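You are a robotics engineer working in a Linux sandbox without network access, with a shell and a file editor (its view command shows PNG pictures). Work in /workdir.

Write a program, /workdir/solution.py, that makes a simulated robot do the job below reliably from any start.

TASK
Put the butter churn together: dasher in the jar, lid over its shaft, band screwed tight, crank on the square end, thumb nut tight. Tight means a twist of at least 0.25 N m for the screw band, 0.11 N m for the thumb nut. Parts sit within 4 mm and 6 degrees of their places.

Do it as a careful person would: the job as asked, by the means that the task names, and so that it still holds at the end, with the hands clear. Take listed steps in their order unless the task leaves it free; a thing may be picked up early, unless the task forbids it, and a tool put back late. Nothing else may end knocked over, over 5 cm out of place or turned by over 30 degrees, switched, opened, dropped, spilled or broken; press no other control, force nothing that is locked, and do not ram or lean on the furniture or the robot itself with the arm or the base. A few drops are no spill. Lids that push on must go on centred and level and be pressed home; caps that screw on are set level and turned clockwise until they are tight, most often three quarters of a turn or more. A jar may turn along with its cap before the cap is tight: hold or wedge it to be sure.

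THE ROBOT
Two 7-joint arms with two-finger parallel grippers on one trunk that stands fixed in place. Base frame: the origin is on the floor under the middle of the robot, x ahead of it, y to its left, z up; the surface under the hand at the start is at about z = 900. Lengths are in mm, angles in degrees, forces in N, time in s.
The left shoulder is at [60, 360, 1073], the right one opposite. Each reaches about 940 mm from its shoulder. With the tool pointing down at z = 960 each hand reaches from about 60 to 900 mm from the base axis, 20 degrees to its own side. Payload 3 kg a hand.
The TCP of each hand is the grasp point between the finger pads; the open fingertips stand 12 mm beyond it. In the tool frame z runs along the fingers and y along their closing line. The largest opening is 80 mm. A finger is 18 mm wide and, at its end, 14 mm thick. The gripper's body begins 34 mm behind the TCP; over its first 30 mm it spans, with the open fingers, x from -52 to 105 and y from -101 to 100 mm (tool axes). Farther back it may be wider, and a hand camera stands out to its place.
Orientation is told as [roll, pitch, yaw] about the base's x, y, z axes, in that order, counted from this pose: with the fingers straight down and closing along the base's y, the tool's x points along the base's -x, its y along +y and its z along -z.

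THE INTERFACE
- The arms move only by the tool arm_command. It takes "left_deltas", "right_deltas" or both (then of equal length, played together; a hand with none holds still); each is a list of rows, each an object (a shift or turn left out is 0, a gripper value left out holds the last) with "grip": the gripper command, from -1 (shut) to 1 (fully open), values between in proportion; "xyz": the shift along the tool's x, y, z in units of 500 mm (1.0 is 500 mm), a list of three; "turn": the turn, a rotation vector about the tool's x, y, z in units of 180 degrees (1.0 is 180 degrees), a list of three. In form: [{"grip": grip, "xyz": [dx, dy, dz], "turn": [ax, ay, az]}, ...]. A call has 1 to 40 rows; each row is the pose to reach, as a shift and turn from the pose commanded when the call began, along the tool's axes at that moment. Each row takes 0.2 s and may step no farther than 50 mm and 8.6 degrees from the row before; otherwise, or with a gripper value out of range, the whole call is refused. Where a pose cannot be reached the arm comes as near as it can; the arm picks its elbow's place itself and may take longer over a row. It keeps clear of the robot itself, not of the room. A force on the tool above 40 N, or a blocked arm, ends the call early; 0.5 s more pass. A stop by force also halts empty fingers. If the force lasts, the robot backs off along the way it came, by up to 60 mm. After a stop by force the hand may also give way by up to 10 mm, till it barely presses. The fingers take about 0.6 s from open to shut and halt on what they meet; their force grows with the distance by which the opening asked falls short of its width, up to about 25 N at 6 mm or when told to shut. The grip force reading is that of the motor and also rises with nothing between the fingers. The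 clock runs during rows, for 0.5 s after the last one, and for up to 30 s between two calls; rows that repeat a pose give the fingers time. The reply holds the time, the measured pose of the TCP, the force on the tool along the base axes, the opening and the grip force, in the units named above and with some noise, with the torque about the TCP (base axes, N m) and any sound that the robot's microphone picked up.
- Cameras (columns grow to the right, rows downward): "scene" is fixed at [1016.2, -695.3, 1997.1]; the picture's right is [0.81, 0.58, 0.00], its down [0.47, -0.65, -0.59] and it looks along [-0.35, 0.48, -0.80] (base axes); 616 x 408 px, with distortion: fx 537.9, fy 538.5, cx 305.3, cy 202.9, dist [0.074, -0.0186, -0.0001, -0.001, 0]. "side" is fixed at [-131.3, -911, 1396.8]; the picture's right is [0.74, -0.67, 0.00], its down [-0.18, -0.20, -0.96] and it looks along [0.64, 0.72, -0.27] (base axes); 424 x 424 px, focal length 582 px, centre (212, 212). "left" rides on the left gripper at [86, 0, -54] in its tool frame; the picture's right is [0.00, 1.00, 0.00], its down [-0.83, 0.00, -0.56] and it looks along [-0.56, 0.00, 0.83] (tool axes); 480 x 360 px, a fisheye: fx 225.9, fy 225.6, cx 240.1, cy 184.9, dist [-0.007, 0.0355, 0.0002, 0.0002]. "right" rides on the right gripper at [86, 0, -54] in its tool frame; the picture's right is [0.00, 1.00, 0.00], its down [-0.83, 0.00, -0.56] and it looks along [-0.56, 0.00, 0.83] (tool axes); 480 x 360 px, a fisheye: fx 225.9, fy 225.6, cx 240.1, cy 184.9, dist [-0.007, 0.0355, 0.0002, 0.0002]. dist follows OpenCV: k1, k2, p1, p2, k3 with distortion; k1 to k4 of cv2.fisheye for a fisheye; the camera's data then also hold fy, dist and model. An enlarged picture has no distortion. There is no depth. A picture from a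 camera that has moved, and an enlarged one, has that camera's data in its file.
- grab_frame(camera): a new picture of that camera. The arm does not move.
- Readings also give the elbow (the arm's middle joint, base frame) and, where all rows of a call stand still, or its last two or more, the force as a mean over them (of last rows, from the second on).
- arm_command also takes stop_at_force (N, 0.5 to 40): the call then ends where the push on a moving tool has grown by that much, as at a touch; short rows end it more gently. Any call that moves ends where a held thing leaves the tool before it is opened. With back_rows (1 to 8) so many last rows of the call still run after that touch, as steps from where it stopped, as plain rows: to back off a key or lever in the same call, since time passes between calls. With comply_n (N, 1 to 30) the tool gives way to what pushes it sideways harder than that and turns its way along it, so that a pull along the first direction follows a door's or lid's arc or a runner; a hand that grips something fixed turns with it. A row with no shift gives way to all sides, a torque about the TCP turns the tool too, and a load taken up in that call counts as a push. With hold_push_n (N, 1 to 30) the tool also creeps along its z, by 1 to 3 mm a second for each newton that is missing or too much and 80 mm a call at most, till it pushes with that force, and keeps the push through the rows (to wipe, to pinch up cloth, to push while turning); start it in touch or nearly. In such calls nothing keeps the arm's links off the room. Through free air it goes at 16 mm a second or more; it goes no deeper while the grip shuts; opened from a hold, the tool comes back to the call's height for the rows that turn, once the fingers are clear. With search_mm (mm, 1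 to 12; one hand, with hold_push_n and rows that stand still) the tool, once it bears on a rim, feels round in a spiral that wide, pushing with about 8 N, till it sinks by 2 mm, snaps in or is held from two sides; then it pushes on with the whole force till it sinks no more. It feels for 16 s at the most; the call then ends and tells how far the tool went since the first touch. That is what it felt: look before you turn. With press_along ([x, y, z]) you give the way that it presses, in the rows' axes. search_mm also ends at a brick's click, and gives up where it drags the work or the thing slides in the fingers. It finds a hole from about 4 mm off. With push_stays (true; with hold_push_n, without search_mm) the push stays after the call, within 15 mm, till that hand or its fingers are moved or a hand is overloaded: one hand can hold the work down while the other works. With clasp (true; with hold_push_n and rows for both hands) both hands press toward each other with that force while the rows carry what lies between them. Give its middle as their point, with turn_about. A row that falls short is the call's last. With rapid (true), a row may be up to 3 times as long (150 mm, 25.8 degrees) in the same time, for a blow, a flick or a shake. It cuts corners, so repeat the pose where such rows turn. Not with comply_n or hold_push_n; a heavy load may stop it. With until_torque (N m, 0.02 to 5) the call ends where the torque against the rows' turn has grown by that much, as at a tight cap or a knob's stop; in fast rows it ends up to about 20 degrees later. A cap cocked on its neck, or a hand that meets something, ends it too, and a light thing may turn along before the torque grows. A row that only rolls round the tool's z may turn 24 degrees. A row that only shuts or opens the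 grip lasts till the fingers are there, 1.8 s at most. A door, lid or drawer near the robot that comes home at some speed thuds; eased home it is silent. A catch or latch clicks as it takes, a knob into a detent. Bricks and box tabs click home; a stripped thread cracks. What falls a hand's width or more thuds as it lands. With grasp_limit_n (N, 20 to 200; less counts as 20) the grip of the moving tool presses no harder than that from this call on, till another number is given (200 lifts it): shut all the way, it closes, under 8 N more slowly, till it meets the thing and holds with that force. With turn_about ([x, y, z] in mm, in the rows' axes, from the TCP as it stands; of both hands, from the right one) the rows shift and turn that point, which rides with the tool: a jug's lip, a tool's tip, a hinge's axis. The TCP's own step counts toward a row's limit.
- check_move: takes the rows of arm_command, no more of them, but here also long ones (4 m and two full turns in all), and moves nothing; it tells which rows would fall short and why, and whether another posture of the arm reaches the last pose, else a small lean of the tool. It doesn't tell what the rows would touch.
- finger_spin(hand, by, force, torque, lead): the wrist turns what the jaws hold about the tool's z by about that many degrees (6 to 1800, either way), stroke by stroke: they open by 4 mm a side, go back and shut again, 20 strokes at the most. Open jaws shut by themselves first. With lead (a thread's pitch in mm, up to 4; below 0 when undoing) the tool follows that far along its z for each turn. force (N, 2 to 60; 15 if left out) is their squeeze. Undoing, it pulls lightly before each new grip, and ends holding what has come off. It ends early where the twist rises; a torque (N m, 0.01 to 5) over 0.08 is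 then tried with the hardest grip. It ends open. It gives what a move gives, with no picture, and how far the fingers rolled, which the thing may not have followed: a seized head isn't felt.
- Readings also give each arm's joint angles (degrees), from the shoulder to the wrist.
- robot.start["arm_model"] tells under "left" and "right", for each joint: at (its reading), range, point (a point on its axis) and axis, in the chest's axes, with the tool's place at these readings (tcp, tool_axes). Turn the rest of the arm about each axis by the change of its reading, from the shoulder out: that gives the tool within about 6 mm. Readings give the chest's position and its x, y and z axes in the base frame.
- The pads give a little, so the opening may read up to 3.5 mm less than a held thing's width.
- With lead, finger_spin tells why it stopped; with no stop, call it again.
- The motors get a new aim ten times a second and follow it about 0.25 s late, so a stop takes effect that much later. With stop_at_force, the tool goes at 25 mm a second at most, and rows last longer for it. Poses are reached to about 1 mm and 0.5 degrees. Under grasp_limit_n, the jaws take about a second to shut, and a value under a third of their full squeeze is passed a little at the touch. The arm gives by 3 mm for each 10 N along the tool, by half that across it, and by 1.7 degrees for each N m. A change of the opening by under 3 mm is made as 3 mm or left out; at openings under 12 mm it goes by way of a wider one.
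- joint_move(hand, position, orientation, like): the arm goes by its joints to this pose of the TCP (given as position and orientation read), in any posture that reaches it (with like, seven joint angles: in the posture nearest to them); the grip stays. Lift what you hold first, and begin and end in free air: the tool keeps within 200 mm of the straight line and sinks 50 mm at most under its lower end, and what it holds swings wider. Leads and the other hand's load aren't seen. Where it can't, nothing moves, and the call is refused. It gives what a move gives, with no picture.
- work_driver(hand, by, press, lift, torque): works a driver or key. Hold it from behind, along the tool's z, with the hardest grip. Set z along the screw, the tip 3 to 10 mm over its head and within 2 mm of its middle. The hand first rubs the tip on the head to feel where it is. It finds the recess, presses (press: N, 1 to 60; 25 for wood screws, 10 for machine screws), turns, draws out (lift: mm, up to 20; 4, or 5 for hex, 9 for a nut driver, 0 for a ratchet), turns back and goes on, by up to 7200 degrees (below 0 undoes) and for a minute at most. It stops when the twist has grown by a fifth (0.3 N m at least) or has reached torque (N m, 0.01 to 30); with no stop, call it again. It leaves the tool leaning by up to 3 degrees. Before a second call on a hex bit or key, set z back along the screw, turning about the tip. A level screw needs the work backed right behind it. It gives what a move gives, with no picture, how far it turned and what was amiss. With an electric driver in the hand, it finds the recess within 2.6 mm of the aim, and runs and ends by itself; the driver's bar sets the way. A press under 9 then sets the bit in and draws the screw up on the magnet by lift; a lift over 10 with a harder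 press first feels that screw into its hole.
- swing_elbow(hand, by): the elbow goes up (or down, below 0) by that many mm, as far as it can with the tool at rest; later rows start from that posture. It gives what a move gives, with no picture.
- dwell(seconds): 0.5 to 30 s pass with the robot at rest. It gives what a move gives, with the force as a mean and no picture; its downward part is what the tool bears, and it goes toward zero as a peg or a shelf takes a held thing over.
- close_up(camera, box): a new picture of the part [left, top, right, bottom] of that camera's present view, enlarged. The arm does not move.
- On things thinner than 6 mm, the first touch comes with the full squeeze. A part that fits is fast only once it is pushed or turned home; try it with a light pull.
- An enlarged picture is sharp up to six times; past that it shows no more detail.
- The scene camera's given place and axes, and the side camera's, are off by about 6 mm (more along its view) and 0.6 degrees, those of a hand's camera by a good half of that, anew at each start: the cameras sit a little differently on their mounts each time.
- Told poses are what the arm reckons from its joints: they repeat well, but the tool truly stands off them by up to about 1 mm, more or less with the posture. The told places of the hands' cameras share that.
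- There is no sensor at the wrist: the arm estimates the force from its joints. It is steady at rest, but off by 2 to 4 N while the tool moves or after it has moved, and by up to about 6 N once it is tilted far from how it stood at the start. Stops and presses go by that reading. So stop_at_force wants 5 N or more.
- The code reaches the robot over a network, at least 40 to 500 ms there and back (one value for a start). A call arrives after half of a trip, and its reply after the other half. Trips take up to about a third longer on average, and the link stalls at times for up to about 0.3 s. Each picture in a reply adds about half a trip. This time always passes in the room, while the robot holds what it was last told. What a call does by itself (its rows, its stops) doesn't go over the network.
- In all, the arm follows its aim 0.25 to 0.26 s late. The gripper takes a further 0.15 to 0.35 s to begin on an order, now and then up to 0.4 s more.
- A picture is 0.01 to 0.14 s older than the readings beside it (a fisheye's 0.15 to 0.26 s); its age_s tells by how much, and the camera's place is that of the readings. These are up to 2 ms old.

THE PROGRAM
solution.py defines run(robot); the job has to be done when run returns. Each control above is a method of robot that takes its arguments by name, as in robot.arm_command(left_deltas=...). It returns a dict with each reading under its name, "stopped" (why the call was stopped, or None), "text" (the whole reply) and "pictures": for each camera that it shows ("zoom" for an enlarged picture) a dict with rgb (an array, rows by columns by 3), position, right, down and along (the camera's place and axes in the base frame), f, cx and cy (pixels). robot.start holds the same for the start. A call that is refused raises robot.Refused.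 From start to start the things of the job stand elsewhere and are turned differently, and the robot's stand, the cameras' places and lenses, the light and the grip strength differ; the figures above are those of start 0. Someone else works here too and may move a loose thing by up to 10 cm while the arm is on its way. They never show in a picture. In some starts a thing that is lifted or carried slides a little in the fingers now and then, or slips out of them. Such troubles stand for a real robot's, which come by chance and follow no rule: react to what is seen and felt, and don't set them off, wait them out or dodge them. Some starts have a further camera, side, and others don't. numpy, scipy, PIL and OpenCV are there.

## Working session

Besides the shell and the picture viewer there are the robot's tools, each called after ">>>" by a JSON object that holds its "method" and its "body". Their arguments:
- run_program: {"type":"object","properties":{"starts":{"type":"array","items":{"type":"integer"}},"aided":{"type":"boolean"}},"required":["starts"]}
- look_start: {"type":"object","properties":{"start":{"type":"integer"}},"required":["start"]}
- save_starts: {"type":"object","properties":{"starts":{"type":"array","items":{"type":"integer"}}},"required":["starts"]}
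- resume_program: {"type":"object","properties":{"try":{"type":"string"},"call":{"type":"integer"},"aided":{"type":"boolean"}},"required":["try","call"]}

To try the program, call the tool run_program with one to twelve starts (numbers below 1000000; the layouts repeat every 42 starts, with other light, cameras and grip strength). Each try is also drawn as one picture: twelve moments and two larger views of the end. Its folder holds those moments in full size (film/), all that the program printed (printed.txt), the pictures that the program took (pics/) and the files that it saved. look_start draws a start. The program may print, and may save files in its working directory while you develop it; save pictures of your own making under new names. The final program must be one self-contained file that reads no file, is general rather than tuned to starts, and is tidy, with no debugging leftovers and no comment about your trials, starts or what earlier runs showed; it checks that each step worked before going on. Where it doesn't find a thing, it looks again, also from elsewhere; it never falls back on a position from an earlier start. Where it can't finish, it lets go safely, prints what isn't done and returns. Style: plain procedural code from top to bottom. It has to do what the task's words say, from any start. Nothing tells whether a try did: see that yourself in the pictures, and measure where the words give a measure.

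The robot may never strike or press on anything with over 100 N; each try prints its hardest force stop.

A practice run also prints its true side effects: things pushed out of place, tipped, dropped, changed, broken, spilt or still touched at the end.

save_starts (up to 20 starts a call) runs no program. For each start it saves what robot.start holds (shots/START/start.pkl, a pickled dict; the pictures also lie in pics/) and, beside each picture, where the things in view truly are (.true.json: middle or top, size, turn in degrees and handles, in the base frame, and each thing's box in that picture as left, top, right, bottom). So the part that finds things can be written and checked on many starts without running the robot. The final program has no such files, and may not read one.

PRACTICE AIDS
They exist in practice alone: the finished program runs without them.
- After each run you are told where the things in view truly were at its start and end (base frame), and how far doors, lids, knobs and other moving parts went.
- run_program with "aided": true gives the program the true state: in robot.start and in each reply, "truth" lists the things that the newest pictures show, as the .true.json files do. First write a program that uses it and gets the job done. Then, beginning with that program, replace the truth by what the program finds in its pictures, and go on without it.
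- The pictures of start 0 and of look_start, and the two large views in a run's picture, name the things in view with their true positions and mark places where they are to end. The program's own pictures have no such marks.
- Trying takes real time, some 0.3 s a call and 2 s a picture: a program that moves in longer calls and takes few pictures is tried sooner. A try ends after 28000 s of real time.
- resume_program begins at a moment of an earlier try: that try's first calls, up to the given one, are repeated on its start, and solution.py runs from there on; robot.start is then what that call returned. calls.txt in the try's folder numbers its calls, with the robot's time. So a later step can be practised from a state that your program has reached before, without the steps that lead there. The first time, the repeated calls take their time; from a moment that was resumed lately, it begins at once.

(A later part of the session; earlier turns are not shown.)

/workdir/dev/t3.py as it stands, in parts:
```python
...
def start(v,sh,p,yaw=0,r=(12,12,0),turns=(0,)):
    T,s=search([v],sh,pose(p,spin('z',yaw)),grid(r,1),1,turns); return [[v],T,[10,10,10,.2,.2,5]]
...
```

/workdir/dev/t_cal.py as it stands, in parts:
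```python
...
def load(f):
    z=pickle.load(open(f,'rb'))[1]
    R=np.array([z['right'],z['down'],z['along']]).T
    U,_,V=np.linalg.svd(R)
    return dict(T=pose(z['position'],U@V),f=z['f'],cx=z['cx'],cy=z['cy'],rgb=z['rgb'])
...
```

```bash
cd /workdir; cat dev/e3.py dev/e4.py dev/e5.py dev/e6.py; cat runs/007_start20/printed.txt | cut -c1-330 | head -80
```

```text
def run(robot):
    S['robot'] = robot; S['read'] = S['start'] = robot.start
    P = {k: true_pose(t, k) for k, t in truth(robot.start).items() if k in SHAPES}
    h = 'right'
    P['band'] = calibrate(h, 'band', P['band'])
    go(h, aim([450, -300, 1200]))
    h = 'left'
    P['lid'] = calibrate(h, 'lid', P['lid'])
    z0 = P['lid'][2, 3]
    pickle.dump(S['mount'], open('mount.pkl', 'wb'))
    r = act('check_move', left_deltas=[{'xyz': [-0.5, 0, 0]}, {'xyz': [-1, 0, 0]}, {'turn': [0, 0, 0.9]}]); print(r)
    J = P['jar']; J[2, 3] = z0
    go(h, aim(J[:3, 3] + [40, 0, 230]), rest=1)
    J, v = locate(h, 'jar', J)
    go(h, aim(J[:3, 3] + [0, 40, 230], 90), rest=1)
    J2, v = locate(h, 'jar', J)
    J[:2, 3] = (J[:2, 3] + J2[:2, 3]) / 2
    D = P['dasher']; D[2, 3] = z0
    go(h, aim(D[:3, 3] + [0, 0, 235]), rest=1)
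    D, v = locate(h, 'dasher', D)
    g = aim(D[:3, 3] + [0, 0, 168])
    go(h, raised(g, 20), 40); settle(h, g)
    grip(h, 0); say('gripped', h)
    G = inv(tool(h)) @ D
    go(h, raised(g, 170), step=25, rest=1)
    G = in_hand(h, 'dasher', G)
    look(h, apply(tool(h) @ G, [0, 0, 60]), 60, 'h_blades')
    goal = pose(J[:3, 3], D[:3, :3]) @ inv(G)
    go(h, raised(goal, 160), step=20); settle(h, raised(goal, 160))
    for dz in (140, 120, 100, 80, 60, 30):
        go(h, raised(goal, dz), step=5, stop_at_force=6); say('down', h); print('    err', gap(raised(goal, dz), tool(h)).round(2))
    go(h, raised(goal, -3), step=2, stop_at_force=5); say('floor', h)
    print('dasher foot', (tool(h) @ G)[:3, 3] - J[:3, 3])
    D = tool(h) @ G
    grip(h, 30); go(h, raised(tool(h), 60), rest=1); tell()
    D, v = locate(h, 'dasher', D, doubt=(3, 3, 1, 0, 0, 5), shape=SHAPES['dasher'][:4])
    go(h, aim(D[:3, 3] + [0, 0, 228], 80), rest=1)
    D2, v2 = locate(h, 'dasher', D, doubt=(3, 3, 1, 0, 0, 5), shape=SHAPES['dasher'][:4])
    D, su = fit([v, v2], SHAPES['dasher'][:4], D, np.array([3, 3, 3, 0, 0, 5.])); print('both', D[:3, 3], su)
    L = P['lid']
    go(h, aim(L[:3, 3] + [0, 0, 240], 0)); go(h, aim(L[:3, 3] + [0, 0, 240], -90))
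    go(h, aim(L[:3, 3] + [0, 0, 80], -90), 50, rest=1)
    L, v = locate(h, 'lid', L)
    g = aim(L[:3, 3] + [0, 0, 24], -90)
    settle(h, g); grip(h, 0); say('gripped', h)
    G = inv(tool(h)) @ L
    go(h, raised(g, 215), step=25)
    go(h, aim(L[:3, 3] + [0, 0, 240], 0), rest=1)
    G = in_hand(h, 'lid', G)
    Rl = spin('z', yaw_of(tool(h) @ G))
    goal = pose(D[:3, 3], Rl) @ inv(G)
    go(h, raised(goal, 205), step=20); settle(h, raised(goal, 201))
    look(h, apply(D, [0, 0, 197]), 45, 'lid_over')
    for dz in (190, 180, 170, 160, 150):
        go(h, raised(goal, dz), step=2, stop_at_force=6); say('down', h); print('    err', gap(raised(goal, dz), tool(h)).round(2))
    goal = pose(J[:3, 3], Rl) @ inv(G)
    go(h, raised(goal, 153))
    go(h, raised(goal, 140), step=1, stop_at_force=6); say('seat', h)
    print('lid foot', (tool(h) @ G)[:3, 3] - J[:3, 3]); L = tool(h) @ G
    grip(h, 50); go(h, raised(tool(h), 70), rest=1); tell()
    L, v = locate(h, 'lid', L, doubt=(3, 3, 3, 3, 3, 0))
    go(h, aim([480, 300, 1200]))
    pickle.dump((P, J, D, L), open('state.pkl', 'wb'))
def run(robot):
    S['robot'] = robot; S['read'] = S['start'] = robot.start
    print(list(robot.start['pictures']), list(robot.start))
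    try:
        print(pickle.load(open('/workdir/runs/005_start20/mount.pkl', 'rb')))
    except Exception as e: print(e)
    S['start'] = {'pictures': {h: act('grab_frame', camera=h)['pictures'][h] for h in ('left', 'right')}}
    S['mount']['right'] = nudged(np.eye(4), np.array([-2.61, 0.06, 3.39, 0.06, 0.04, -0.33]))
    S['mount']['left'] = nudged(np.eye(4), np.array([2.16, -2.82, -2.69, 0.07, 0.27, -0.08]))
    go('left', aim([480, 200, 1200]), 80)
    go('right', aim([480, -140, 1300], 90, 45), rest=1)
    for yaw, w in ((0, 80), (-90, 80), (-90, 20), (-180, 20)):
        go('left', aim([480, 200, 1200], yaw), w, rest=2)
        look('right', [480, 200, 1270], 150, 'hand%d_%d' % (yaw, w))
        pickle.dump(tool('left'), open('tl%d.pkl' % S['n'], 'wb')); say('l', 'left')
    for i in range(4):
        act('arm_command', left_deltas=[{}]); say('still', 'left')
    for i in range(3):
        act('dwell', seconds=0.5); say('dwell', 'left')
def run(robot):
    S['robot'] = robot; S['read'] = S['start'] = robot.start
    S['start'] = pickle.load(open('/workdir/shots/20/start.pkl', 'rb'))
    S['mount'] = pickle.load(open('/workdir/runs/005_start20/mount.pkl', 'rb'))
    P, J, D, L = pickle.load(open('/workdir/runs/005_start20/state.pkl', 'rb'))
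    h = 'right'; B = P['band']
    go(h, aim([520, -232, 1150], 100)); go(h, aim([520, -232, 1150], 190, -45))
    g = aim(B[:3, 3] + [0, 0, 14.5], 190, -45) @ pose([0, 0, -3])
    go(h, raised(g, 50), rest=1)
    B, v = locate(h, 'band', B, doubt=(3, 3, 3, 0, 0, 0))
    g = aim(B[:3, 3] + [0, 0, 14.5], 190, -45) @ pose([0, 0, -3])
    go(h, g, step=10); say('at', h); grip(h, 0); say('gripped', h)
    G = inv(tool(h)) @ B
    go(h, raised(g, 230), step=30, rest=1)
    G = in_hand(h, 'band', G)
    B = tool(h) @ G
    goal = pose([537, 13, 900], spin('z', yaw_of(B) + 55)) @ inv(G)
    go(h, raised(goal, 225), rest=1)
    L, v = locate(h, 'lid', pose([537, 13, 1044.5]), doubt=(3, 3, 3, 1, 1, 0))
    c = L[:3, 3]
    goal = pose([c[0], c[1], 900], spin('z', yaw_of(B) + 55)) @ inv(G)
    settle(h, raised(goal, 160))
    go(h, raised(goal, 130), step=1.5, stop_at_force=6); say('seat', h)
    print('band foot', (tool(h) @ G)[:3, 3] - c)
    tell(); look(h, c, 50, 'band_on')
    for k in range(3):
        T0 = cmd(h); down = T0[:3, :3].T @ [0, 0, -1]
        for j in range(3):
            T = cmd(h)
            r = send(h, [about(T, c, -5 * i) for i in range(1, 9)], hold_push_n=10, press_along=list(down), until_torque=0.4); say('turn', h); extra(r)
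            print('band foot', (tool(h) @ G)[:3, 3] - c); tell()
            if r['stopped']: break
        if r['stopped']: break
        grip(h, 80); say('open', h)
        T = about(raised(T0, tool(h)[2, 3] - T0[2, 3]), c, 0)
        go(h, T); grip(h, 0); say('grip', h)
    grip(h, 80); say('open', h); tell()
LOG = []
def both(Tl, Tr, tag):
    rows = {}
    ds = {h: gap(tool(h), T) for h, T in (('left', Tl), ('right', Tr))}
    n = max(1, max(int(np.ceil(max(np.linalg.norm(d[:3]) / 45, np.linalg.norm(d[3:]) / 8.3))) for d in ds.values()))
    for h, d in ds.items():
        rows[h + '_deltas'] = []
        for i in range(1, n + 1):
            e = gap(np.eye(4), inv(tool(h)) @ nudged(tool(h), d * i / n))
            rows[h + '_deltas'].append({'xyz': list(e[:3] / 500), 'turn': list(e[3:] / 180)})
    r = act('arm_command', **rows)
    LOG.append((Tl, Tr, tool('left'), tool('right'), r['left_joint angles'], r['right_joint angles'], n))
    print(tag, r['time_s'], 'L', r['left_joint angles'], 'R', r['right_joint angles'], [l[:150] for l in r['text'].split('\n') if 'reach' in l])
def run(robot):
    S['robot'] = robot; S['read'] = S['start'] = robot.start
    pl, pr = [720, 230, 1160], [540, -200, 1060]
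    def do(yaw, lean): both(aim(pl, -yaw, lean), aim(pr, yaw, lean), (yaw, lean))
    do(0, 0)
    for y in (40, 80, 120, 160, 200, 240, 200, 120, 40, 0, -40, -80, 0): do(y, 0)
    for y in (0, -24, -48, -72, -96, -48, 0, 24, 48, 72, 96, 120, 144, 96, 48, 0): do(y, 45)
    do(0, 0); do(100, 0)
    for y in (100, 76, 100, 124, 148, 172, 196, 220, 244, 268, 220, 172, 124, 100): do(y, -45)
    do(0, 0)
    pickle.dump((robot.start['arm_model'], LOG), open('log.pkl', 'wb'))
locate band [ 546.54 -232.94  898.88] yaw -0.0 tilt 0.0 score 0.96 sup 0.98
at t 134.6 [544.8, -233.6, 916.0] [0.0, 44.9, -170.2] F [0.0, 0.5, 1.8] M [0.05, 0.18, 0.09] w 80.1 0.0 stopped: None
gripped t 136.6 [544.9, -233.8, 915.8] [-0.1, 44.8, -170.2] F [-0.2, 0.5, 2.0] M [0.03, 0.2, 0.06] w 67.5 43.0 stopped: None
in hand band [ 0.52 -1.92 -1.48 -0.04  1.05  0.  ] score 0.83 sup 0.88 width 67.5
locate lid [ 537.26   11.54 1044.95] yaw 0.0 tilt 0.3 score 0.80 sup 0.82
   settle [ 0.13  0.2  -0.46 -0.07 -0.05 -0.11]
seat t 145.5 [535.2, 9.3, 1072.7] [0.3, 46.2, -115.0] F [-1.0, 2.2, 2.1] M [-0.31, 0.1, -0.08] w 67.5 42.4 stopped: stopped in row 7 (right hand): the force on the tool changed by as much as was asked; the commanded pose now lies on the row's line, as far along as the tool got
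band foot [ 0.32801767 -0.72558084  9.4047693 ]
TRUTH [('jar', [537.0, 13.0, 975.0], 52.0, 0), ('dasher', [537.0, 12.0, 1006.0], 139.0, 0), ('lid', [537.0, 13.0, 1061.0], -7.0, 0), ('band', [536.0, 10.0, 1061.0], 75.0, 1), ('crank', [606.0, -314.0, 921.0], 20.0, 0), ('nut', [527.0, -127.0, 907.0], 67.0, 0)]
turn t 147.9 [534.3, 10.9, 1067.0] [0.2, 45.6, -142.2] F [0.3, 3.0, -0.4] M [-0.13, -0.03, -0.2] w 67.5 42.4 stopped: None
   TEXT ["right hand out of reach, approached as far as the arm can: row 6 (row 6: the arm can't take that pose from this posture; short by 0.0 mm and 3.0 degrees)"]
band foot [-0.31034467 -0.47955523  3.67902834]
TRUTH [('jar', [537.0, 13.0, 975.0], 52.0, 0), ('dasher', [537.0, 12.0, 1006.0], 139.0, 0), ('lid', [537.0, 12.0, 1061.0], -23.0, 0), ('band', [536.0, 12.0, 1056.0], 48.0, 3), ('crank', [606.0, -314.0, 921.0], 20.0, 0), ('nut', [527.0, -127.0, 907.0], 67.0, 0)]
turn t 148.9 [534.5, 10.7, 1067.0] [0.3, 45.6, -142.1] F [-0.2, 3.2, -0.5] M [-0.09, 0.02, -0.15] w 67.5 42.4 stopped: None
   TEXT ["right hand out of reach, approached as far as the arm can: row 1 (row 1: the arm can't take that pose from this posture; short by 0.0 mm and 5.0 degrees)"]
band foot [-0.09665428 -0.69594704  3.68087168]
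TRUTH [('jar', [537.0, 13.0, 975.0], 52.0, 0), ('dasher', [537.0, 12.0, 1006.0], 139.0, 0), ('lid', [537.0, 12.0, 1061.0], -23.0, 0), ('band', [536.0, 11.0, 1056.0], 48.0, 3), ('crank', [606.0, -314.0, 921.0], 20.0, 0), ('nut', [527.0, -127.0, 907.0], 67.0, 0)]
turn t 149.9 [534.5, 10.7, 1067.0] [0.3, 45.6, -142.1] F [-0.1, 3.2, -0.6] M [-0.09, 0.03, -0.15] w 67.5 42.4 stopped: None
   TEXT ["right hand out of reach, approached as far as the arm can: row 1 (row 1: the arm can't take that pose from this posture; short by 0.0 mm and 5.0 degrees)"]
band foot [-0.09665428 -0.69594704  3.68087168]
TRUTH [('jar', [537.0, 13.0, 975.0], 52.0, 0), ('dasher', [537.0, 12.0, 1006.0], 139.0, 0), ('lid', [537.0, 12.0, 1061.0], -23.0, 0), ('band', [536.0, 11.0, 1056.0], 48.0, 3), ('crank', [606.0, -314.0, 921.0], 20.0, 0), ('nut', [527.0, -127.0, 907.0], 67.0, 0)]
open t 151.1 [534.2, 10.5, 1067.0] [0.3, 45.6, -142.6] F [-1.5, 2.5, 0.3] M [-0.13, -0.03, -0.15] w 80.1 0.0 stopped: None
grip t 155.3 [534.5, 9.7, 1067.0] [0.7, 46.4, -115.2] F [0.8, -0.1, 0.9] M [-0.12, 0.06, -0.07] w 67.5 43.2 stopped: None
turn t 157.1 [533.4, 11.4, 1066.3] [0.3, 46.3, -140.8] F [-1.8, -0.9, 4.6] M [0.03, 0.15, 0.05] w 67.5 42.7 stopped: None
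   TEXT ["right hand out of reach, approached as far as the arm can: row 6 (row 6: the arm can't take that pose from this posture; short by 0.0 mm and 5.0 degrees)"]
band foot [-1.02676277  0.20610243  3.00894791]
TRUTH [('jar', [536.0, 13.0, 975.0], 49.0, 0), ('dasher', [536.0, 13.0, 1006.0], 137.0, 0), ('lid', [536.0, 14.0, 1061.0], -25.0, 0), ('band', [536.0, 14.0, 1051.0], 24.0, 0), ('crank', [606.0, -314.0, 921.0], 20.0, 0), ('nut', [527.0, -127.0, 907.0], 67.0, 0)]
turn t 158.1 [533.6, 11.5, 1066.3] [0.3, 46.3, -140.8] F [-2.4, -1.5, 6.6] M [-0.04, 0.18, 0.05] w 67.5 42.5 stopped: None
   TEXT ["right hand out of reach, approached as far as the arm can: row 1 (row 1: the arm can't take that pose from this posture; short by 0.0 mm and 5.0 degrees)"]
band foot [-0.82676277  0.30610243  3.00894791]
TRUTH [('jar', [536.0, 14.0, 975.0], 49.0, 0), ('dasher', [536.0, 13.0, 1006.0], 137.0, 0), ('lid', [536.0, 14.0, 1061.0], -25.0, 0), ('band', [537.0, 14.0, 1051.0], 24.0, 0), ('crank', [606.0, -314.0, 921.0], 20.0, 0), ('nut', [527.0, -127.0, 907.0], 67.0, 0)]
turn t 159.2 [533.4, 11.1, 1066.2] [0.1, 46.4, -141.3] F [-0.1, 0.8, 2.7] M [-0.13, 0.01, -0.01] w 67.5 42.6 stopped: None
   TEXT ["right hand out of reach, approached as far as the arm can: row 1 (row 1: the arm can't take that pose from this posture; short by 0.0 mm and 5.0 degrees)"]
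band foot [-1.02740242 -0.05694984  2.90957892]
TRUTH [('jar', [536.0, 13.0, 975.0], 49.0, 0), ('dasher', [536.0, 13.0, 1006.0], 137.0, 0), ('lid', [536.0, 14.0, 1061.0], -25.0, 0), ('band', [536.0, 13.0, 1051.0], 23.0, 0), ('crank', [606.0, -314.0, 921.0], 20.0, 0), ('nut', [527.0, -127.0, 907.0], 67.0, 0)]
open t 160.6 [533.2, 11.1, 1065.2] [0.1, 46.3, -141.3] F [-0.1, 0.9, -1.1] M [-0.07, 0.1, 0.03] w 79.4 0.1 stopped: None
grip t 164.8 [534.9, 9.4, 1064.7] [1.3, 46.1, -114.7] F [-1.5, 2.2, 2.5] M [-0.13, -0.1, -0.05] w 67.5 42.9 stopped: None
turn t 166.7 [534.2, 11.1, 1063.9] [0.8, 46.1, -140.0] F [-2.8, 4.6, 5.8] M [-0.01, 0.0, -0.19] w 67.5 43.1 stopped: None
   TEXT ["right hand out of reach, approached as far as the arm can: row 6 (row 6: the arm can't take that pose from this posture; short by 0.0 mm and 5.0 degrees)"]
band foot [-0.20771172 -0.19830739  0.61023736]
TRUTH [('jar', [537.0, 14.0, 975.0], 48.0, 0), ('dasher', [537.0, 13.0, 1006.0], 136.0, 0), ('lid', [538.0, 13.0, 1061.0], -26.0, 0), ('band', [538.0, 14.0, 1051.0], -2.0, 0), ('crank', [606.0, -314.0, 921.0], 20.0, 0), ('nut', [527.0, -127.0, 907.0], 67.0, 0)]
turn t 167.7 [534.4, 11.1, 1063.9] [0.7, 46.1, -140.4] F [-2.3, 4.0, 4.1] M [-0.04, -0.03, -0.14] w 67.5 43.0 stopped: None
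   TEXT ['right hand out of reach, approached as far as the arm can: row 1 (row 1: joint 1 at its end (1 is at the shoulder); short by 0.0 mm and 5.0 degrees)']
band foot [-0.02054824 -0.19752263  0.60825834]
TRUTH [('jar', [537.0, 14.0, 975.0], 48.0, 0), ('dasher', [537.0, 13.0, 1006.0], 136.0, 0), ('lid', [538.0, 13.0, 1061.0], -26.0, 0), ('band', [538.0, 13.0, 1051.0], -2.0, 0), ('crank', [606.0, -314.0, 921.0], 20.0, 0), ('nut', [527.0, -127.0, 907.0], 67.0, 0)]
turn t 168.7 [533.9, 10.6, 1063.9] [0.7, 46.2, -140.4] F [-1.0, 5.0, 3.3] M [0.01, -0.08, -0.16] w 67.5 42.9 stopped: None
   TEXT ['right hand out of reach, approached as far as the arm can: row 1 (row 1: joint 1 at its end (1 is at the shoulder); short by 0.0 mm and 5.0 degrees)']
band foot [-0.49588391 -0.67711853  0.61236725]
TRUTH [('jar', [537.0, 13.0, 975.0], 48.0, 0), ('dasher', [537.0, 13.0, 1006.0], 136.0, 0), ('lid', [537.0, 12.0, 1061.0], -26.0, 0), ('band', [537.0, 13.0, 1051.0], -2.0, 0), ('crank', [606.0, -314.0, 921.0], 20.0, 0), ('nut', [527.0, -127.0, 907.0], 67.0, 0)]
open t 170.3 [533.8, 10.1, 1063.9] [0.8, 46.3, -140.4] F [-0.8, 2.4, -0.1] M [-0.09, 0.02, -0.21] w 80.1 0.1 stopped: None
grip t 175.3 [535.2, 9.2, 1062.8] [1.5, 46.2, -114.9] F [-0.2, 1.9, 0.4] M [-0.02, 0.07, -0.06] w 67.9 43.1 stopped: None
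open t 176.6 [535.5, 8.9, 1062.6] [1.3, 45.9, -115.0] F [0.8, 0.9, -0.3] M [-0.11, 0.01, -0.08] w 79.8 0.2 stopped: None
TRUTH [('jar', [537.0, 14.0, 975.0], 48.0, 0), ('dasher', [537.0, 14.0, 1006.0], 135.0, 0), ('lid', [537.0, 14.0, 1061.0], -26.0, 0), ('band', [537.0, 14.0, 1050.0], -2.0, 0), ('crank', [606.0, -314.0, 921.0], 20.0, 0), ('nut', [527.0, -127.0, 907.0], 67.0, 0)]
```

```bash
cd /workdir; python3 -c "
import pickle
s=pickle.load(open('shots/20/start.pkl','rb'))
print(s.keys())
import pprint
pprint.pprint(s['arm_model'],width=200)
print(s['text'][:3000])
print({k:(v.keys()) for k,v in s['pictures'].items()})
"; ls shots/20 shots/20/pics; cat shots/20/pics/000_scene.true.json | head -c 3500
```

```text
dict_keys(['stopped', 'text', 'time_s', 'left_position', 'left_orientation', 'left_force', 'left_moment', 'left_grip_width', 'left_grip_force', 'left_joint angles', 'left_elbow', 'right_position', 'right_orientation', 'right_force', 'right_moment', 'right_grip_width', 'right_grip_force', 'right_joint angles', 'right_elbow', 'chest position', 'chest axes', 'pictures', 'arm_model'])
{'left': {'at': [11.41, 9.17, 4.05, 85.93, -0.66, 84.92, 15.44],
          'axis': [[0.0, 0.0, -1.0], [0.1978, 0.9802, 0.0], [-0.1562, 0.0315, -0.9872], [0.2657, 0.964, -0.0113], [-0.96, 0.2656, 0.0885], [0.2667, 0.9638, 0.0002], [-0.0001, -0.0001, 1.0]],
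          'point': [[60.0, 360.0, 0.0], [60.0, 360.0, 0.0], [109.4, 350.0, 312.0], [187.8, 328.3, 298.8], [563.8, 225.2, 347.0], [563.8, 225.2, 347.0], [648.6, 201.7, 240.0]],
          'range': [[-164.0, 164.0], [-99.0, 99.0], [-164.0, 164.0], [6.0, 174.0], [-164.0, 164.0], [-33.0, 179.0], [-209.0, 119.0]],
          'slides': [False, False, False, False, False, False, False],
          'tcp': [648.6, 201.8, 140.0],
          'tool_axes': [[-1.0, 0.0005, -0.0001], [0.0005, 1.0, 0.0001], [0.0001, 0.0001, -1.0]]},
 'right': {'at': [7.85, -26.27, 6.76, 127.3, 3.05, 78.79, 13.32],
           'axis': [[0.0, 0.0, 1.0], [-0.1365, 0.9906, 0.0], [-0.4384, -0.0604, 0.8967], [-0.2402, 0.9693, -0.0521], [0.9546, 0.2261, -0.1939], [-0.2305, 0.9731, 0.0], [0.0004, 0.0001, -1.0]],
           'point': [[60.0, -360.0, 0.0], [60.0, -360.0, 0.0], [-78.5, -379.1, 283.4], [-7.1, -359.4, 319.6], [374.0, -264.7, 326.0], [374.0, -264.7, 326.0], [459.7, -244.4, 219.0]],
           'range': [[-164.0, 164.0], [-99.0, 99.0], [-164.0, 164.0], [6.0, 174.0], [-164.0, 164.0], [-33.0, 179.0], [-209.0, 119.0]],
           'slides': [False, False, False, False, False, False, False],
           'tcp': [459.7, -244.4, 119.0],
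           'tool_axes': [[-1.0, -0.0001, -0.0004], [-0.0001, 1.0, 0.0001], [0.0004, 0.0001, -1.0]]}}
time_s: 0.0
left_position: [648.6, 201.9, 1212.9]
left_orientation: [0.0, 0.0, 0.0]
left_force: [0.0, 0.0, 0.0]
left_moment: [0.0, 0.0, 0.0]
left_grip_width: 80.1
left_grip_force: 0.0
left_joint angles: [11.4, 9.2, 4.1, 85.9, -0.7, 84.9, 15.4]
left_elbow: [188.0, 328.0, 1372.0]
right_position: [459.8, -244.4, 1192.0]
right_orientation: [0.0, 0.0, 0.0]
right_force: [0.0, 0.0, 0.0]
right_moment: [0.0, 0.0, 0.0]
right_grip_width: 80.1
right_grip_force: 0.0
right_joint angles: [7.8, -26.3, 6.8, 127.3, 3.0, 78.8, 13.3]
right_elbow: [-7.0, -358.9, 1393.0]
chest position: [-0.1, 0.1, 1073.2]
chest axes: [[1.0, 0.0, 0.0], [0.0, 1.0, 0.0], [0.0, 0.0, 1.0]]
{'scene': dict_keys(['position', 'right', 'down', 'along', 'f', 'cx', 'cy', 'fy', 'dist', 'model', 'age_s', 'rgb']), 'right': dict_keys(['position', 'right', 'down', 'along', 'f', 'cx', 'cy', 'fy', 'dist', 'model', 'age_s', 'rgb']), 'left': dict_keys(['position', 'right', 'down', 'along', 'f', 'cx', 'cy', 'fy', 'dist', 'model', 'age_s', 'rgb']), 'side': dict_keys(['position', 'right', 'down', 'along', 'f', 'cx', 'cy', 'age_s', 'rgb'])}
shots/20:
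pics
start.pkl

shots/20/pics:
000_left.json
000_left.png
000_left.true.json
000_right.json
000_right.png
000_right.true.json
000_scene.json
000_scene.png
000_scene.true.json
000_side.json
000_side.png
000_side.true.json
{"time_s": 0.0, "things": [{"name": "churn jar", "centre": [537.0, 13.0, 975.0], "size": [94.0, 94.0, 150.0], "yaw": 52.0, "tilt": 0, "foot_top_z": [900.0, 1050.0], "box": [293, 183, 324, 233]}, {"name": "wooden dasher", "centre": [661.0, 24.0, 999.0], "size": [51.0, 51.0, 198.0], "yaw": 143.0, "tilt": 0, "foot_top_z": [900.0, 1097.0], "box": [336, 193, 352, 244]}, {"name": "churn lid", "centre": [550.0, 129.0, 916.0], "size": [62.0, 62.0, 32.0], "yaw": -97.0, "tilt": 0, "foot_top_z": [900.0, 932.0], "box": [324, 195, 340, 209]}, {"name": "crank", "centre": [606.0, -314.0, 921.0], "size": [74.0, 19.0, 42.0], "yaw": 20.0, "tilt": 0, "foot_top_z": [900.0, 942.0], "box": [250, 298, 276, 311]}, {"name": "screw band", "centre": [547.0, -232.0, 908.0], "size": [69.0, 69.0, 16.0], "yaw": 21.0, "tilt": 0, "foot_top_z": [900.0, 916.0], "box": [252, 264, 276, 287]}, {"name": "thumb nut", "centre": [527.0, -127.0, 907.0], "size": [21.0, 21.0, 14.0], "yaw": 67.0, "tilt": 0, "foot_top_z": [900.0, 914.0], "box": [276, 245, 284, 252]}, {"name": "measuring cup", "centre": [820.0, 190.0, 926.0], "size": [165.0, 78.0, 52.0], "yaw": -15.0, "tilt": 0, "foot_top_z": [900.0, 952.0], "handles": [[867.0, 177.0, 950.0]], "box": [392, 199, 437, 231]}, {"name": "sponge", "centre": [800.0, 360.0, 916.0], "corners": [[849.0, 382.0, 903.0], [761.0, 397.0, 903.0], [751.0, 338.0, 917.0], [839.0, 323.0, 929.0]], "top_z": 932.0, "box": [415, 175, 449, 204]}, {"name": "mesh strainer", "centre": [770.0, -291.0, 1018.0], "size": [409.0, 208.0, 85.0], "yaw": -38.0, "tilt": 0, "foot_top_z": [975.0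, 1061.0], "box": [281, 235, 369, 371]}, {"name": "spoon", "centre": [810.0, 70.0, 909.0], "size": [189.0, 39.0, 18.0], "yaw": 10.0, "tilt": 0, "foot_top_z": [900.0, 918.0], "handles": [[784.0, 65.0, 908.0]], "box": [363, 238, 423, 259]}, {"name": "lid", "centre": [980.0, 90.0, 1031.0], "size": [27.0, 27.0, 11.0], "yaw": -55.0, "tilt": 0, "foot_top_z": [1025.0, 1036.0], "box": [451, 237, 462, 246]}, {"name": "mixing bowl", "centre": [811.0, -324.0, 974.0], "size": [244.0, 240.0, 149.0], "yaw": -90.0, "tilt": 0, "foot_top_z": [900.0, 1049.0], "box": [274, 275, 375, 372]}, {"name": "heavy cream carton", "centre": [980.0, 90.0, 966.0], "size": [57.0, 57.0, 133.0], "yaw": -55.0, "tilt": 0, "foot_top_z": [900.0, 1033.0], "box": [441, 236, 468, 254]}, {"name": "top drawer", "centre": [695.0, 125.0, 778.0], "handles": [[468.0, 125.0, 796.0]], "moves": "slides", "axis": [-1.0, 0.0, 0.0], "now": 0.0, "shut_open": [0.0, 465.0]}, {"name": "raisin dish", "centre": [980.0, 210.0, 923.0], "size": [90.0, 88.0, 46.0], "yaw": -90.0, "tilt": 0, "foot_top_z": [900.0, 946.0], "box": [451, 223, 483, 254]}, {"name": "salt shaker", "centre": [766.0, -444.0, 935.0], "size": [38.0, 38.0, 70.0], "yaw": -90.0, "tilt": 0, "foot_top_z": [900.0, 970.0], "box": [275, 356, 290, 379]}]}
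```

View /workdir/runs/007_start20/film.png

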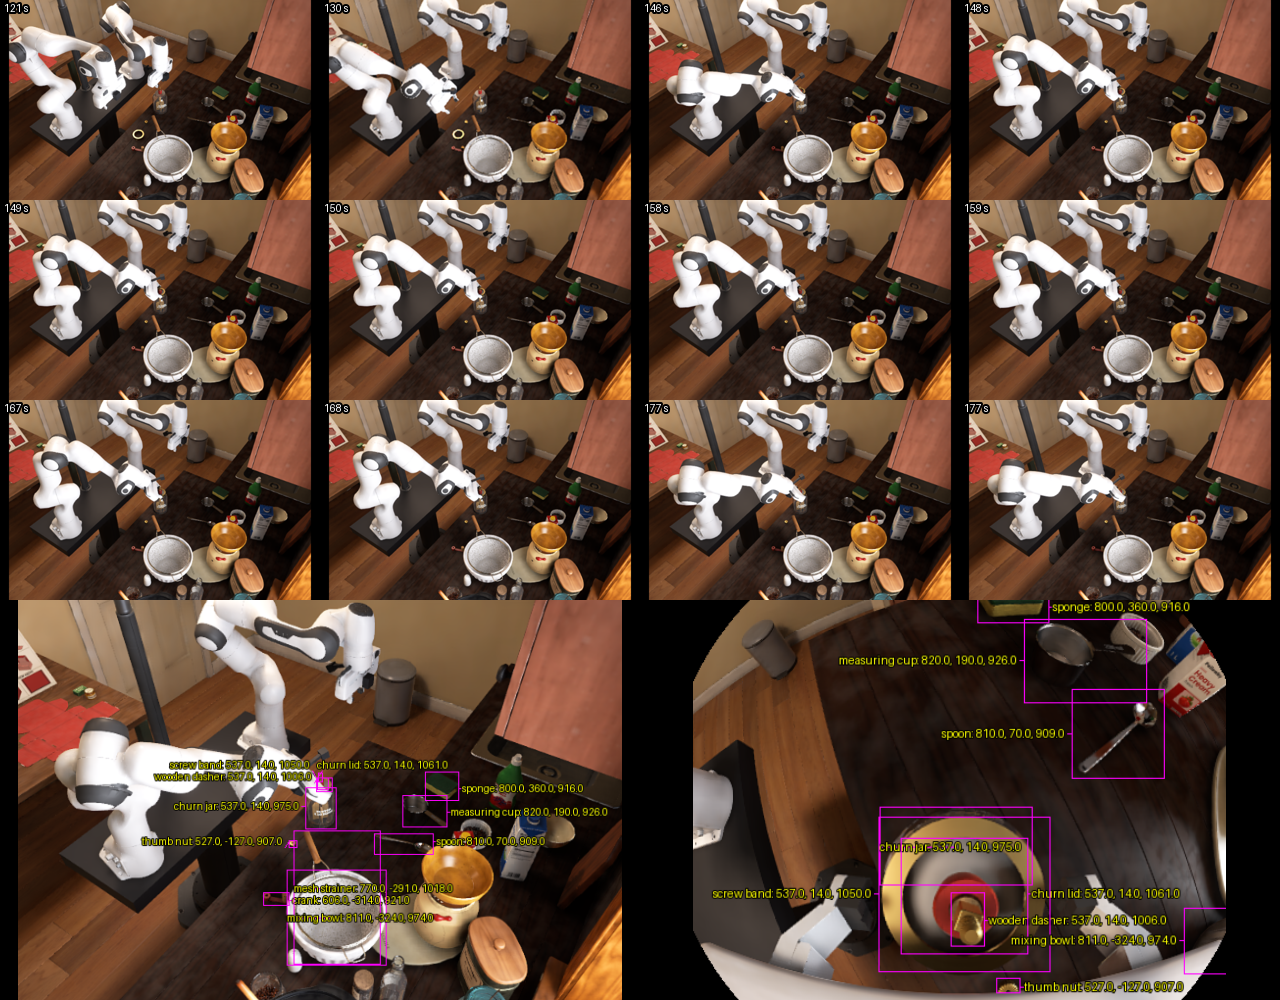

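```bash
cd /workdir; cat runs/008_start2/printed.txt | cut -c1-260; cat runs/008_start2/calls.txt | head -5
```

```text
(0, 0) 1.9 L [5.2, 21.8, 7.6, 75.9, -2.7, 82.6, 12.7] R [15.7, -6.4, 2.6, 127.7, 0.4, 58.6, 18.1] []
(40, 0) 3.8 L [1.8, 21.9, 12.0, 76.1, -4.7, 82.3, -26.4] R [17.4, -6.3, 1.0, 127.6, 0.2, 58.7, -21.7] []
(80, 0) 5.7 L [-1.5, 22.6, 16.6, 75.6, -6.5, 82.9, -65.2] R [19.1, -6.3, -0.7, 127.5, -0.1, 58.8, -61.5] []
(120, 0) 8.3 L [-5.2, 22.5, 21.4, 76.4, -8.2, 82.3, -104.3] R [20.8, -6.3, -2.3, 127.6, -0.4, 58.8, -101.1] []
(160, 0) 10.8 L [-8.9, 23.7, 26.2, 75.5, -10.0, 83.2, -143.3] R [22.5, -6.4, -3.9, 127.7, -0.6, 58.6, -141.0] []
(200, 0) 12.6 L [-12.6, 24.1, 31.3, 76.1, -12.5, 83.1, -182.6] R [24.3, -6.5, -5.7, 127.9, -0.8, 58.5, -181.4] []
(240, 0) 16.9 L [-34.9, 40.8, 71.6, 73.5, -38.4, 91.3, -209.0] R [111.4, -55.5, -75.1, 123.3, -53.5, 82.2, -183.1] []
(200, 0) 18.8 L [-33.6, 36.0, 65.5, 75.3, -32.1, 87.9, -171.6] R [108.7, -47.1, -76.1, 124.0, -47.0, 76.6, -146.7] []
(120, 0) 21.7 L [-26.4, 30.4, 52.5, 74.9, -23.8, 85.9, -96.3] R [100.6, -29.7, -74.7, 125.9, -31.3, 66.2, -78.4] []
(40, 0) 24.5 L [-19.1, 26.6, 40.7, 75.3, -16.8, 84.4, -19.8] R [85.8, -15.5, -64.3, 127.3, -15.9, 60.3, -9.3] []
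(0, 0) 26.2 L [-14.8, 24.9, 34.4, 75.8, -14.0, 83.5, 18.8] R [79.6, -12.5, -58.6, 127.4, -12.7, 59.9, 27.9] []
(-40, 0) 28.1 L [-10.4, 23.3, 28.1, 76.5, -11.1, 82.4, 57.2] R [72.0, -10.4, -51.7, 127.7, -9.5, 58.9, 65.5] []
(-80, 0) 30.0 L [-6.0, 23.1, 22.5, 75.7, -8.6, 83.1, 95.9] R [68.4, -9.8, -48.3, 127.6, -8.5, 59.3, 104.8] []
(0, 0) 32.8 L [-14.4, 25.1, 34.1, 75.3, -13.7, 83.8, 18.4] R [78.8, -12.0, -58.0, 127.3, -11.8, 59.8, 27.3] []
(0, 45) 35.1 L [-19.7, 3.3, 29.9, 118.4, -31.2, 16.0, 36.4] R [49.0, -18.3, -34.1, 147.2, -82.5, 18.6, 86.5] []
(-24, 45) 36.6 L [-13.0, 5.5, 28.4, 110.8, -51.5, 38.0, 73.1] R [49.9, -16.0, -25.1, 143.9, -71.8, 40.7, 102.0] []
(-48, 45) 38.0 L [-5.8, 12.2, 28.6, 100.0, -55.4, 63.2, 93.1] R [51.1, -8.9, -19.9, 135.5, -58.0, 59.7, 113.4] []
(-72, 45) 42.2 L [0.1, 24.1, 29.8, 81.8, -55.5, 89.5, 107.7] R [-61.9, -42.9, 84.6, 127.4, -2.6, 59.3, 93.4] []
(-96, 45) 43.8 L [10.5, 39.9, 24.2, 54.4, -53.6, 113.3, 118.5] R [-76.2, -48.7, 92.0, 112.9, 5.6, 80.7, 103.9] []
(-48, 45) 45.8 L [-6.6, 12.4, 29.6, 99.6, -55.6, 63.8, 93.0] R [-50.5, -40.9, 75.5, 140.1, -5.6, 37.5, 78.0] []
(0, 45) 47.9 L [-18.9, 3.2, 29.1, 118.5, -30.9, 16.1, 36.1] R [-27.8, -22.7, 45.4, 155.9, -17.2, -2.7, 39.3] []
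(24, 45) 49.6 L [-37.1, 4.3, 49.7, 118.7, 23.0, 15.7, -33.0] R [38.5, -15.6, -26.0, 156.3, -23.5, -6.5, 10.9] []
(48, 45) 51.2 L [-43.9, 7.8, 53.9, 111.7, 40.0, 33.7, -68.1] R [79.1, -35.2, -69.7, 153.1, -26.3, 5.5, -20.0] []
(72, 45) 52.7 L [-45.2, 17.4, 53.8, 101.0, 33.7, 53.7, -83.5] R [88.9, -53.6, -78.5, 145.2, -26.5, 27.2, -44.6] []
(96, 45) 54.2 L [-40.0, 31.2, 52.7, 83.1, 21.4, 76.3, -93.1] R [97.1, -63.9, -81.3, 133.4, -24.0, 51.6, -64.7] []
(120, 45) 55.6 L [-27.6, 46.8, 51.2, 56.2, 9.0, 101.7, -102.4] R [107.4, -67.2, -83.4, 119.7, -22.4, 73.6, -81.6] []
(144, 45) 57.1 L [-12.4, 60.8, 48.8, 23.5, 2.0, 121.9, -105.2] R [115.4, -67.9, -85.1, 110.1, -22.7, 87.8, -92.3] ['left hand out of reach, approached as far as the arm can: row 2 (row 2: the arm is stretched; short by 1.0 mm and 7.0 degrees)']
(96, 45) 59.1 L [-40.4, 31.4, 53.4, 83.4, 20.9, 75.7, -93.0] R [96.9, -63.3, -81.1, 133.5, -23.9, 51.1, -64.3] []
(48, 45) 61.2 L [-43.6, 7.7, 53.5, 111.6, 40.2, 34.2, -68.3] R [79.1, -34.9, -69.2, 153.1, -24.5, 5.7, -21.2] []
(0, 45) 63.5 L [-22.9, 3.7, 33.2, 118.0, -32.8, 16.5, 37.8] R [-27.4, -22.2, 43.4, 155.2, -25.5, -2.5, 46.2] []
(0, 0) 65.7 L [-13.5, 24.4, 32.6, 76.1, -13.0, 83.1, 18.0] R [3.0, -6.5, 15.2, 127.6, 1.7, 58.9, 16.6] []
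(100, 0) 69.2 L [-23.4, 28.0, 47.1, 75.7, -20.1, 84.6, -78.1] R [8.4, -6.5, 9.9, 127.7, 1.1, 58.5, -82.3] []
(100, -45) 71.2 L [-0.1, 30.2, 34.0, 73.4, -57.6, 99.7, -67.4] R [13.6, 3.7, 19.5, 119.1, -42.0, 82.0, -51.1] []
(76, -45) 72.8 L [13.6, 49.8, 26.0, 37.0, -58.1, 123.3, -61.0] R [14.3, 12.7, 18.0, 105.9, -32.9, 97.7, -36.2] []
(100, -45) 74.2 L [-1.3, 30.1, 35.5, 74.2, -58.6, 99.7, -67.0] R [13.6, 3.4, 19.5, 119.7, -42.4, 81.6, -51.4] []
(124, -45) 75.8 L [-12.1, 17.1, 39.1, 94.6, -58.5, 73.9, -80.3] R [12.8, -6.1, 18.2, 132.2, -50.1, 62.2, -64.8] []
(148, -45) 77.2 L [-21.1, 8.1, 39.6, 107.6, -55.5, 47.0, -98.4] R [11.6, -13.5, 13.6, 142.7, -59.9, 39.8, -78.3] []
(172, -45) 78.5 L [-27.9, 4.2, 39.5, 115.7, -42.5, 23.5, -127.8] R [9.8, -16.0, 6.3, 147.9, -69.4, 16.5, -92.9] []
(196, -45) 80.1 L [-45.3, 5.0, 57.1, 120.5, -0.1, 11.6, -185.5] R [15.3, -13.1, -8.0, 150.2, -66.3, -4.9, -121.0] []
(220, -45) 81.8 L [-69.9, 26.8, 85.4, 116.2, -7.8, 21.9, -208.9] R [77.0, -30.6, -70.2, 152.2, -47.5, 1.8, -172.8] []
(244, -45) 83.3 L [-64.9, 69.0, 99.0, 104.2, -47.7, 51.9, -208.7] R [90.2, -61.2, -80.6, 145.5, -49.8, 28.0, -201.3] []
(268, -45) 84.8 L [-51.6, 98.7, 120.1, 96.0, -73.2, 81.7, -208.5] R [98.0, -88.7, -78.8, 137.6, -61.0, 55.9, -208.7] ['left hand out of reach, approached as far as the arm can: row 2 (row 2: joint 2, 7 at its end (1 is at the shoulder); short by 2.0 mm and 6.0
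(220, -45) 86.6 L [-64.5, 79.6, 105.5, 110.1, -81.6, 56.0, -169.9] R [91.8, -70.0, -78.9, 146.7, -91.3, 37.4, -149.2] []
(172, -45) 88.6 L [-62.2, 57.7, 101.4, 112.0, -97.9, 67.6, -110.1] R [96.7, -52.2, -67.0, 146.9, -100.0, 63.8, -87.1] []
(124, -45) 90.7 L [-37.9, 45.6, 86.9, 92.0, -88.4, 99.8, -75.0] R [116.8, -29.5, -75.7, 129.4, -72.1, 87.1, -53.7] []
(100, -45) 92.0 L [-20.5, 48.3, 76.5, 73.4, -85.8, 116.7, -61.8] R [136.3, -23.6, -95.0, 117.1, -57.6, 96.8, -41.0] []
(0, 0) 95.4 L [-37.7, 57.1, 92.4, 71.8, -58.6, 101.9, 38.2] R [96.3, -23.8, -72.4, 126.7, -25.4, 63.3, 37.7] []
1 1.9 s arm_command
2 3.8 s arm_command
3 5.7 s arm_command
4 8.3 s arm_command
5 10.8 s arm_command
```

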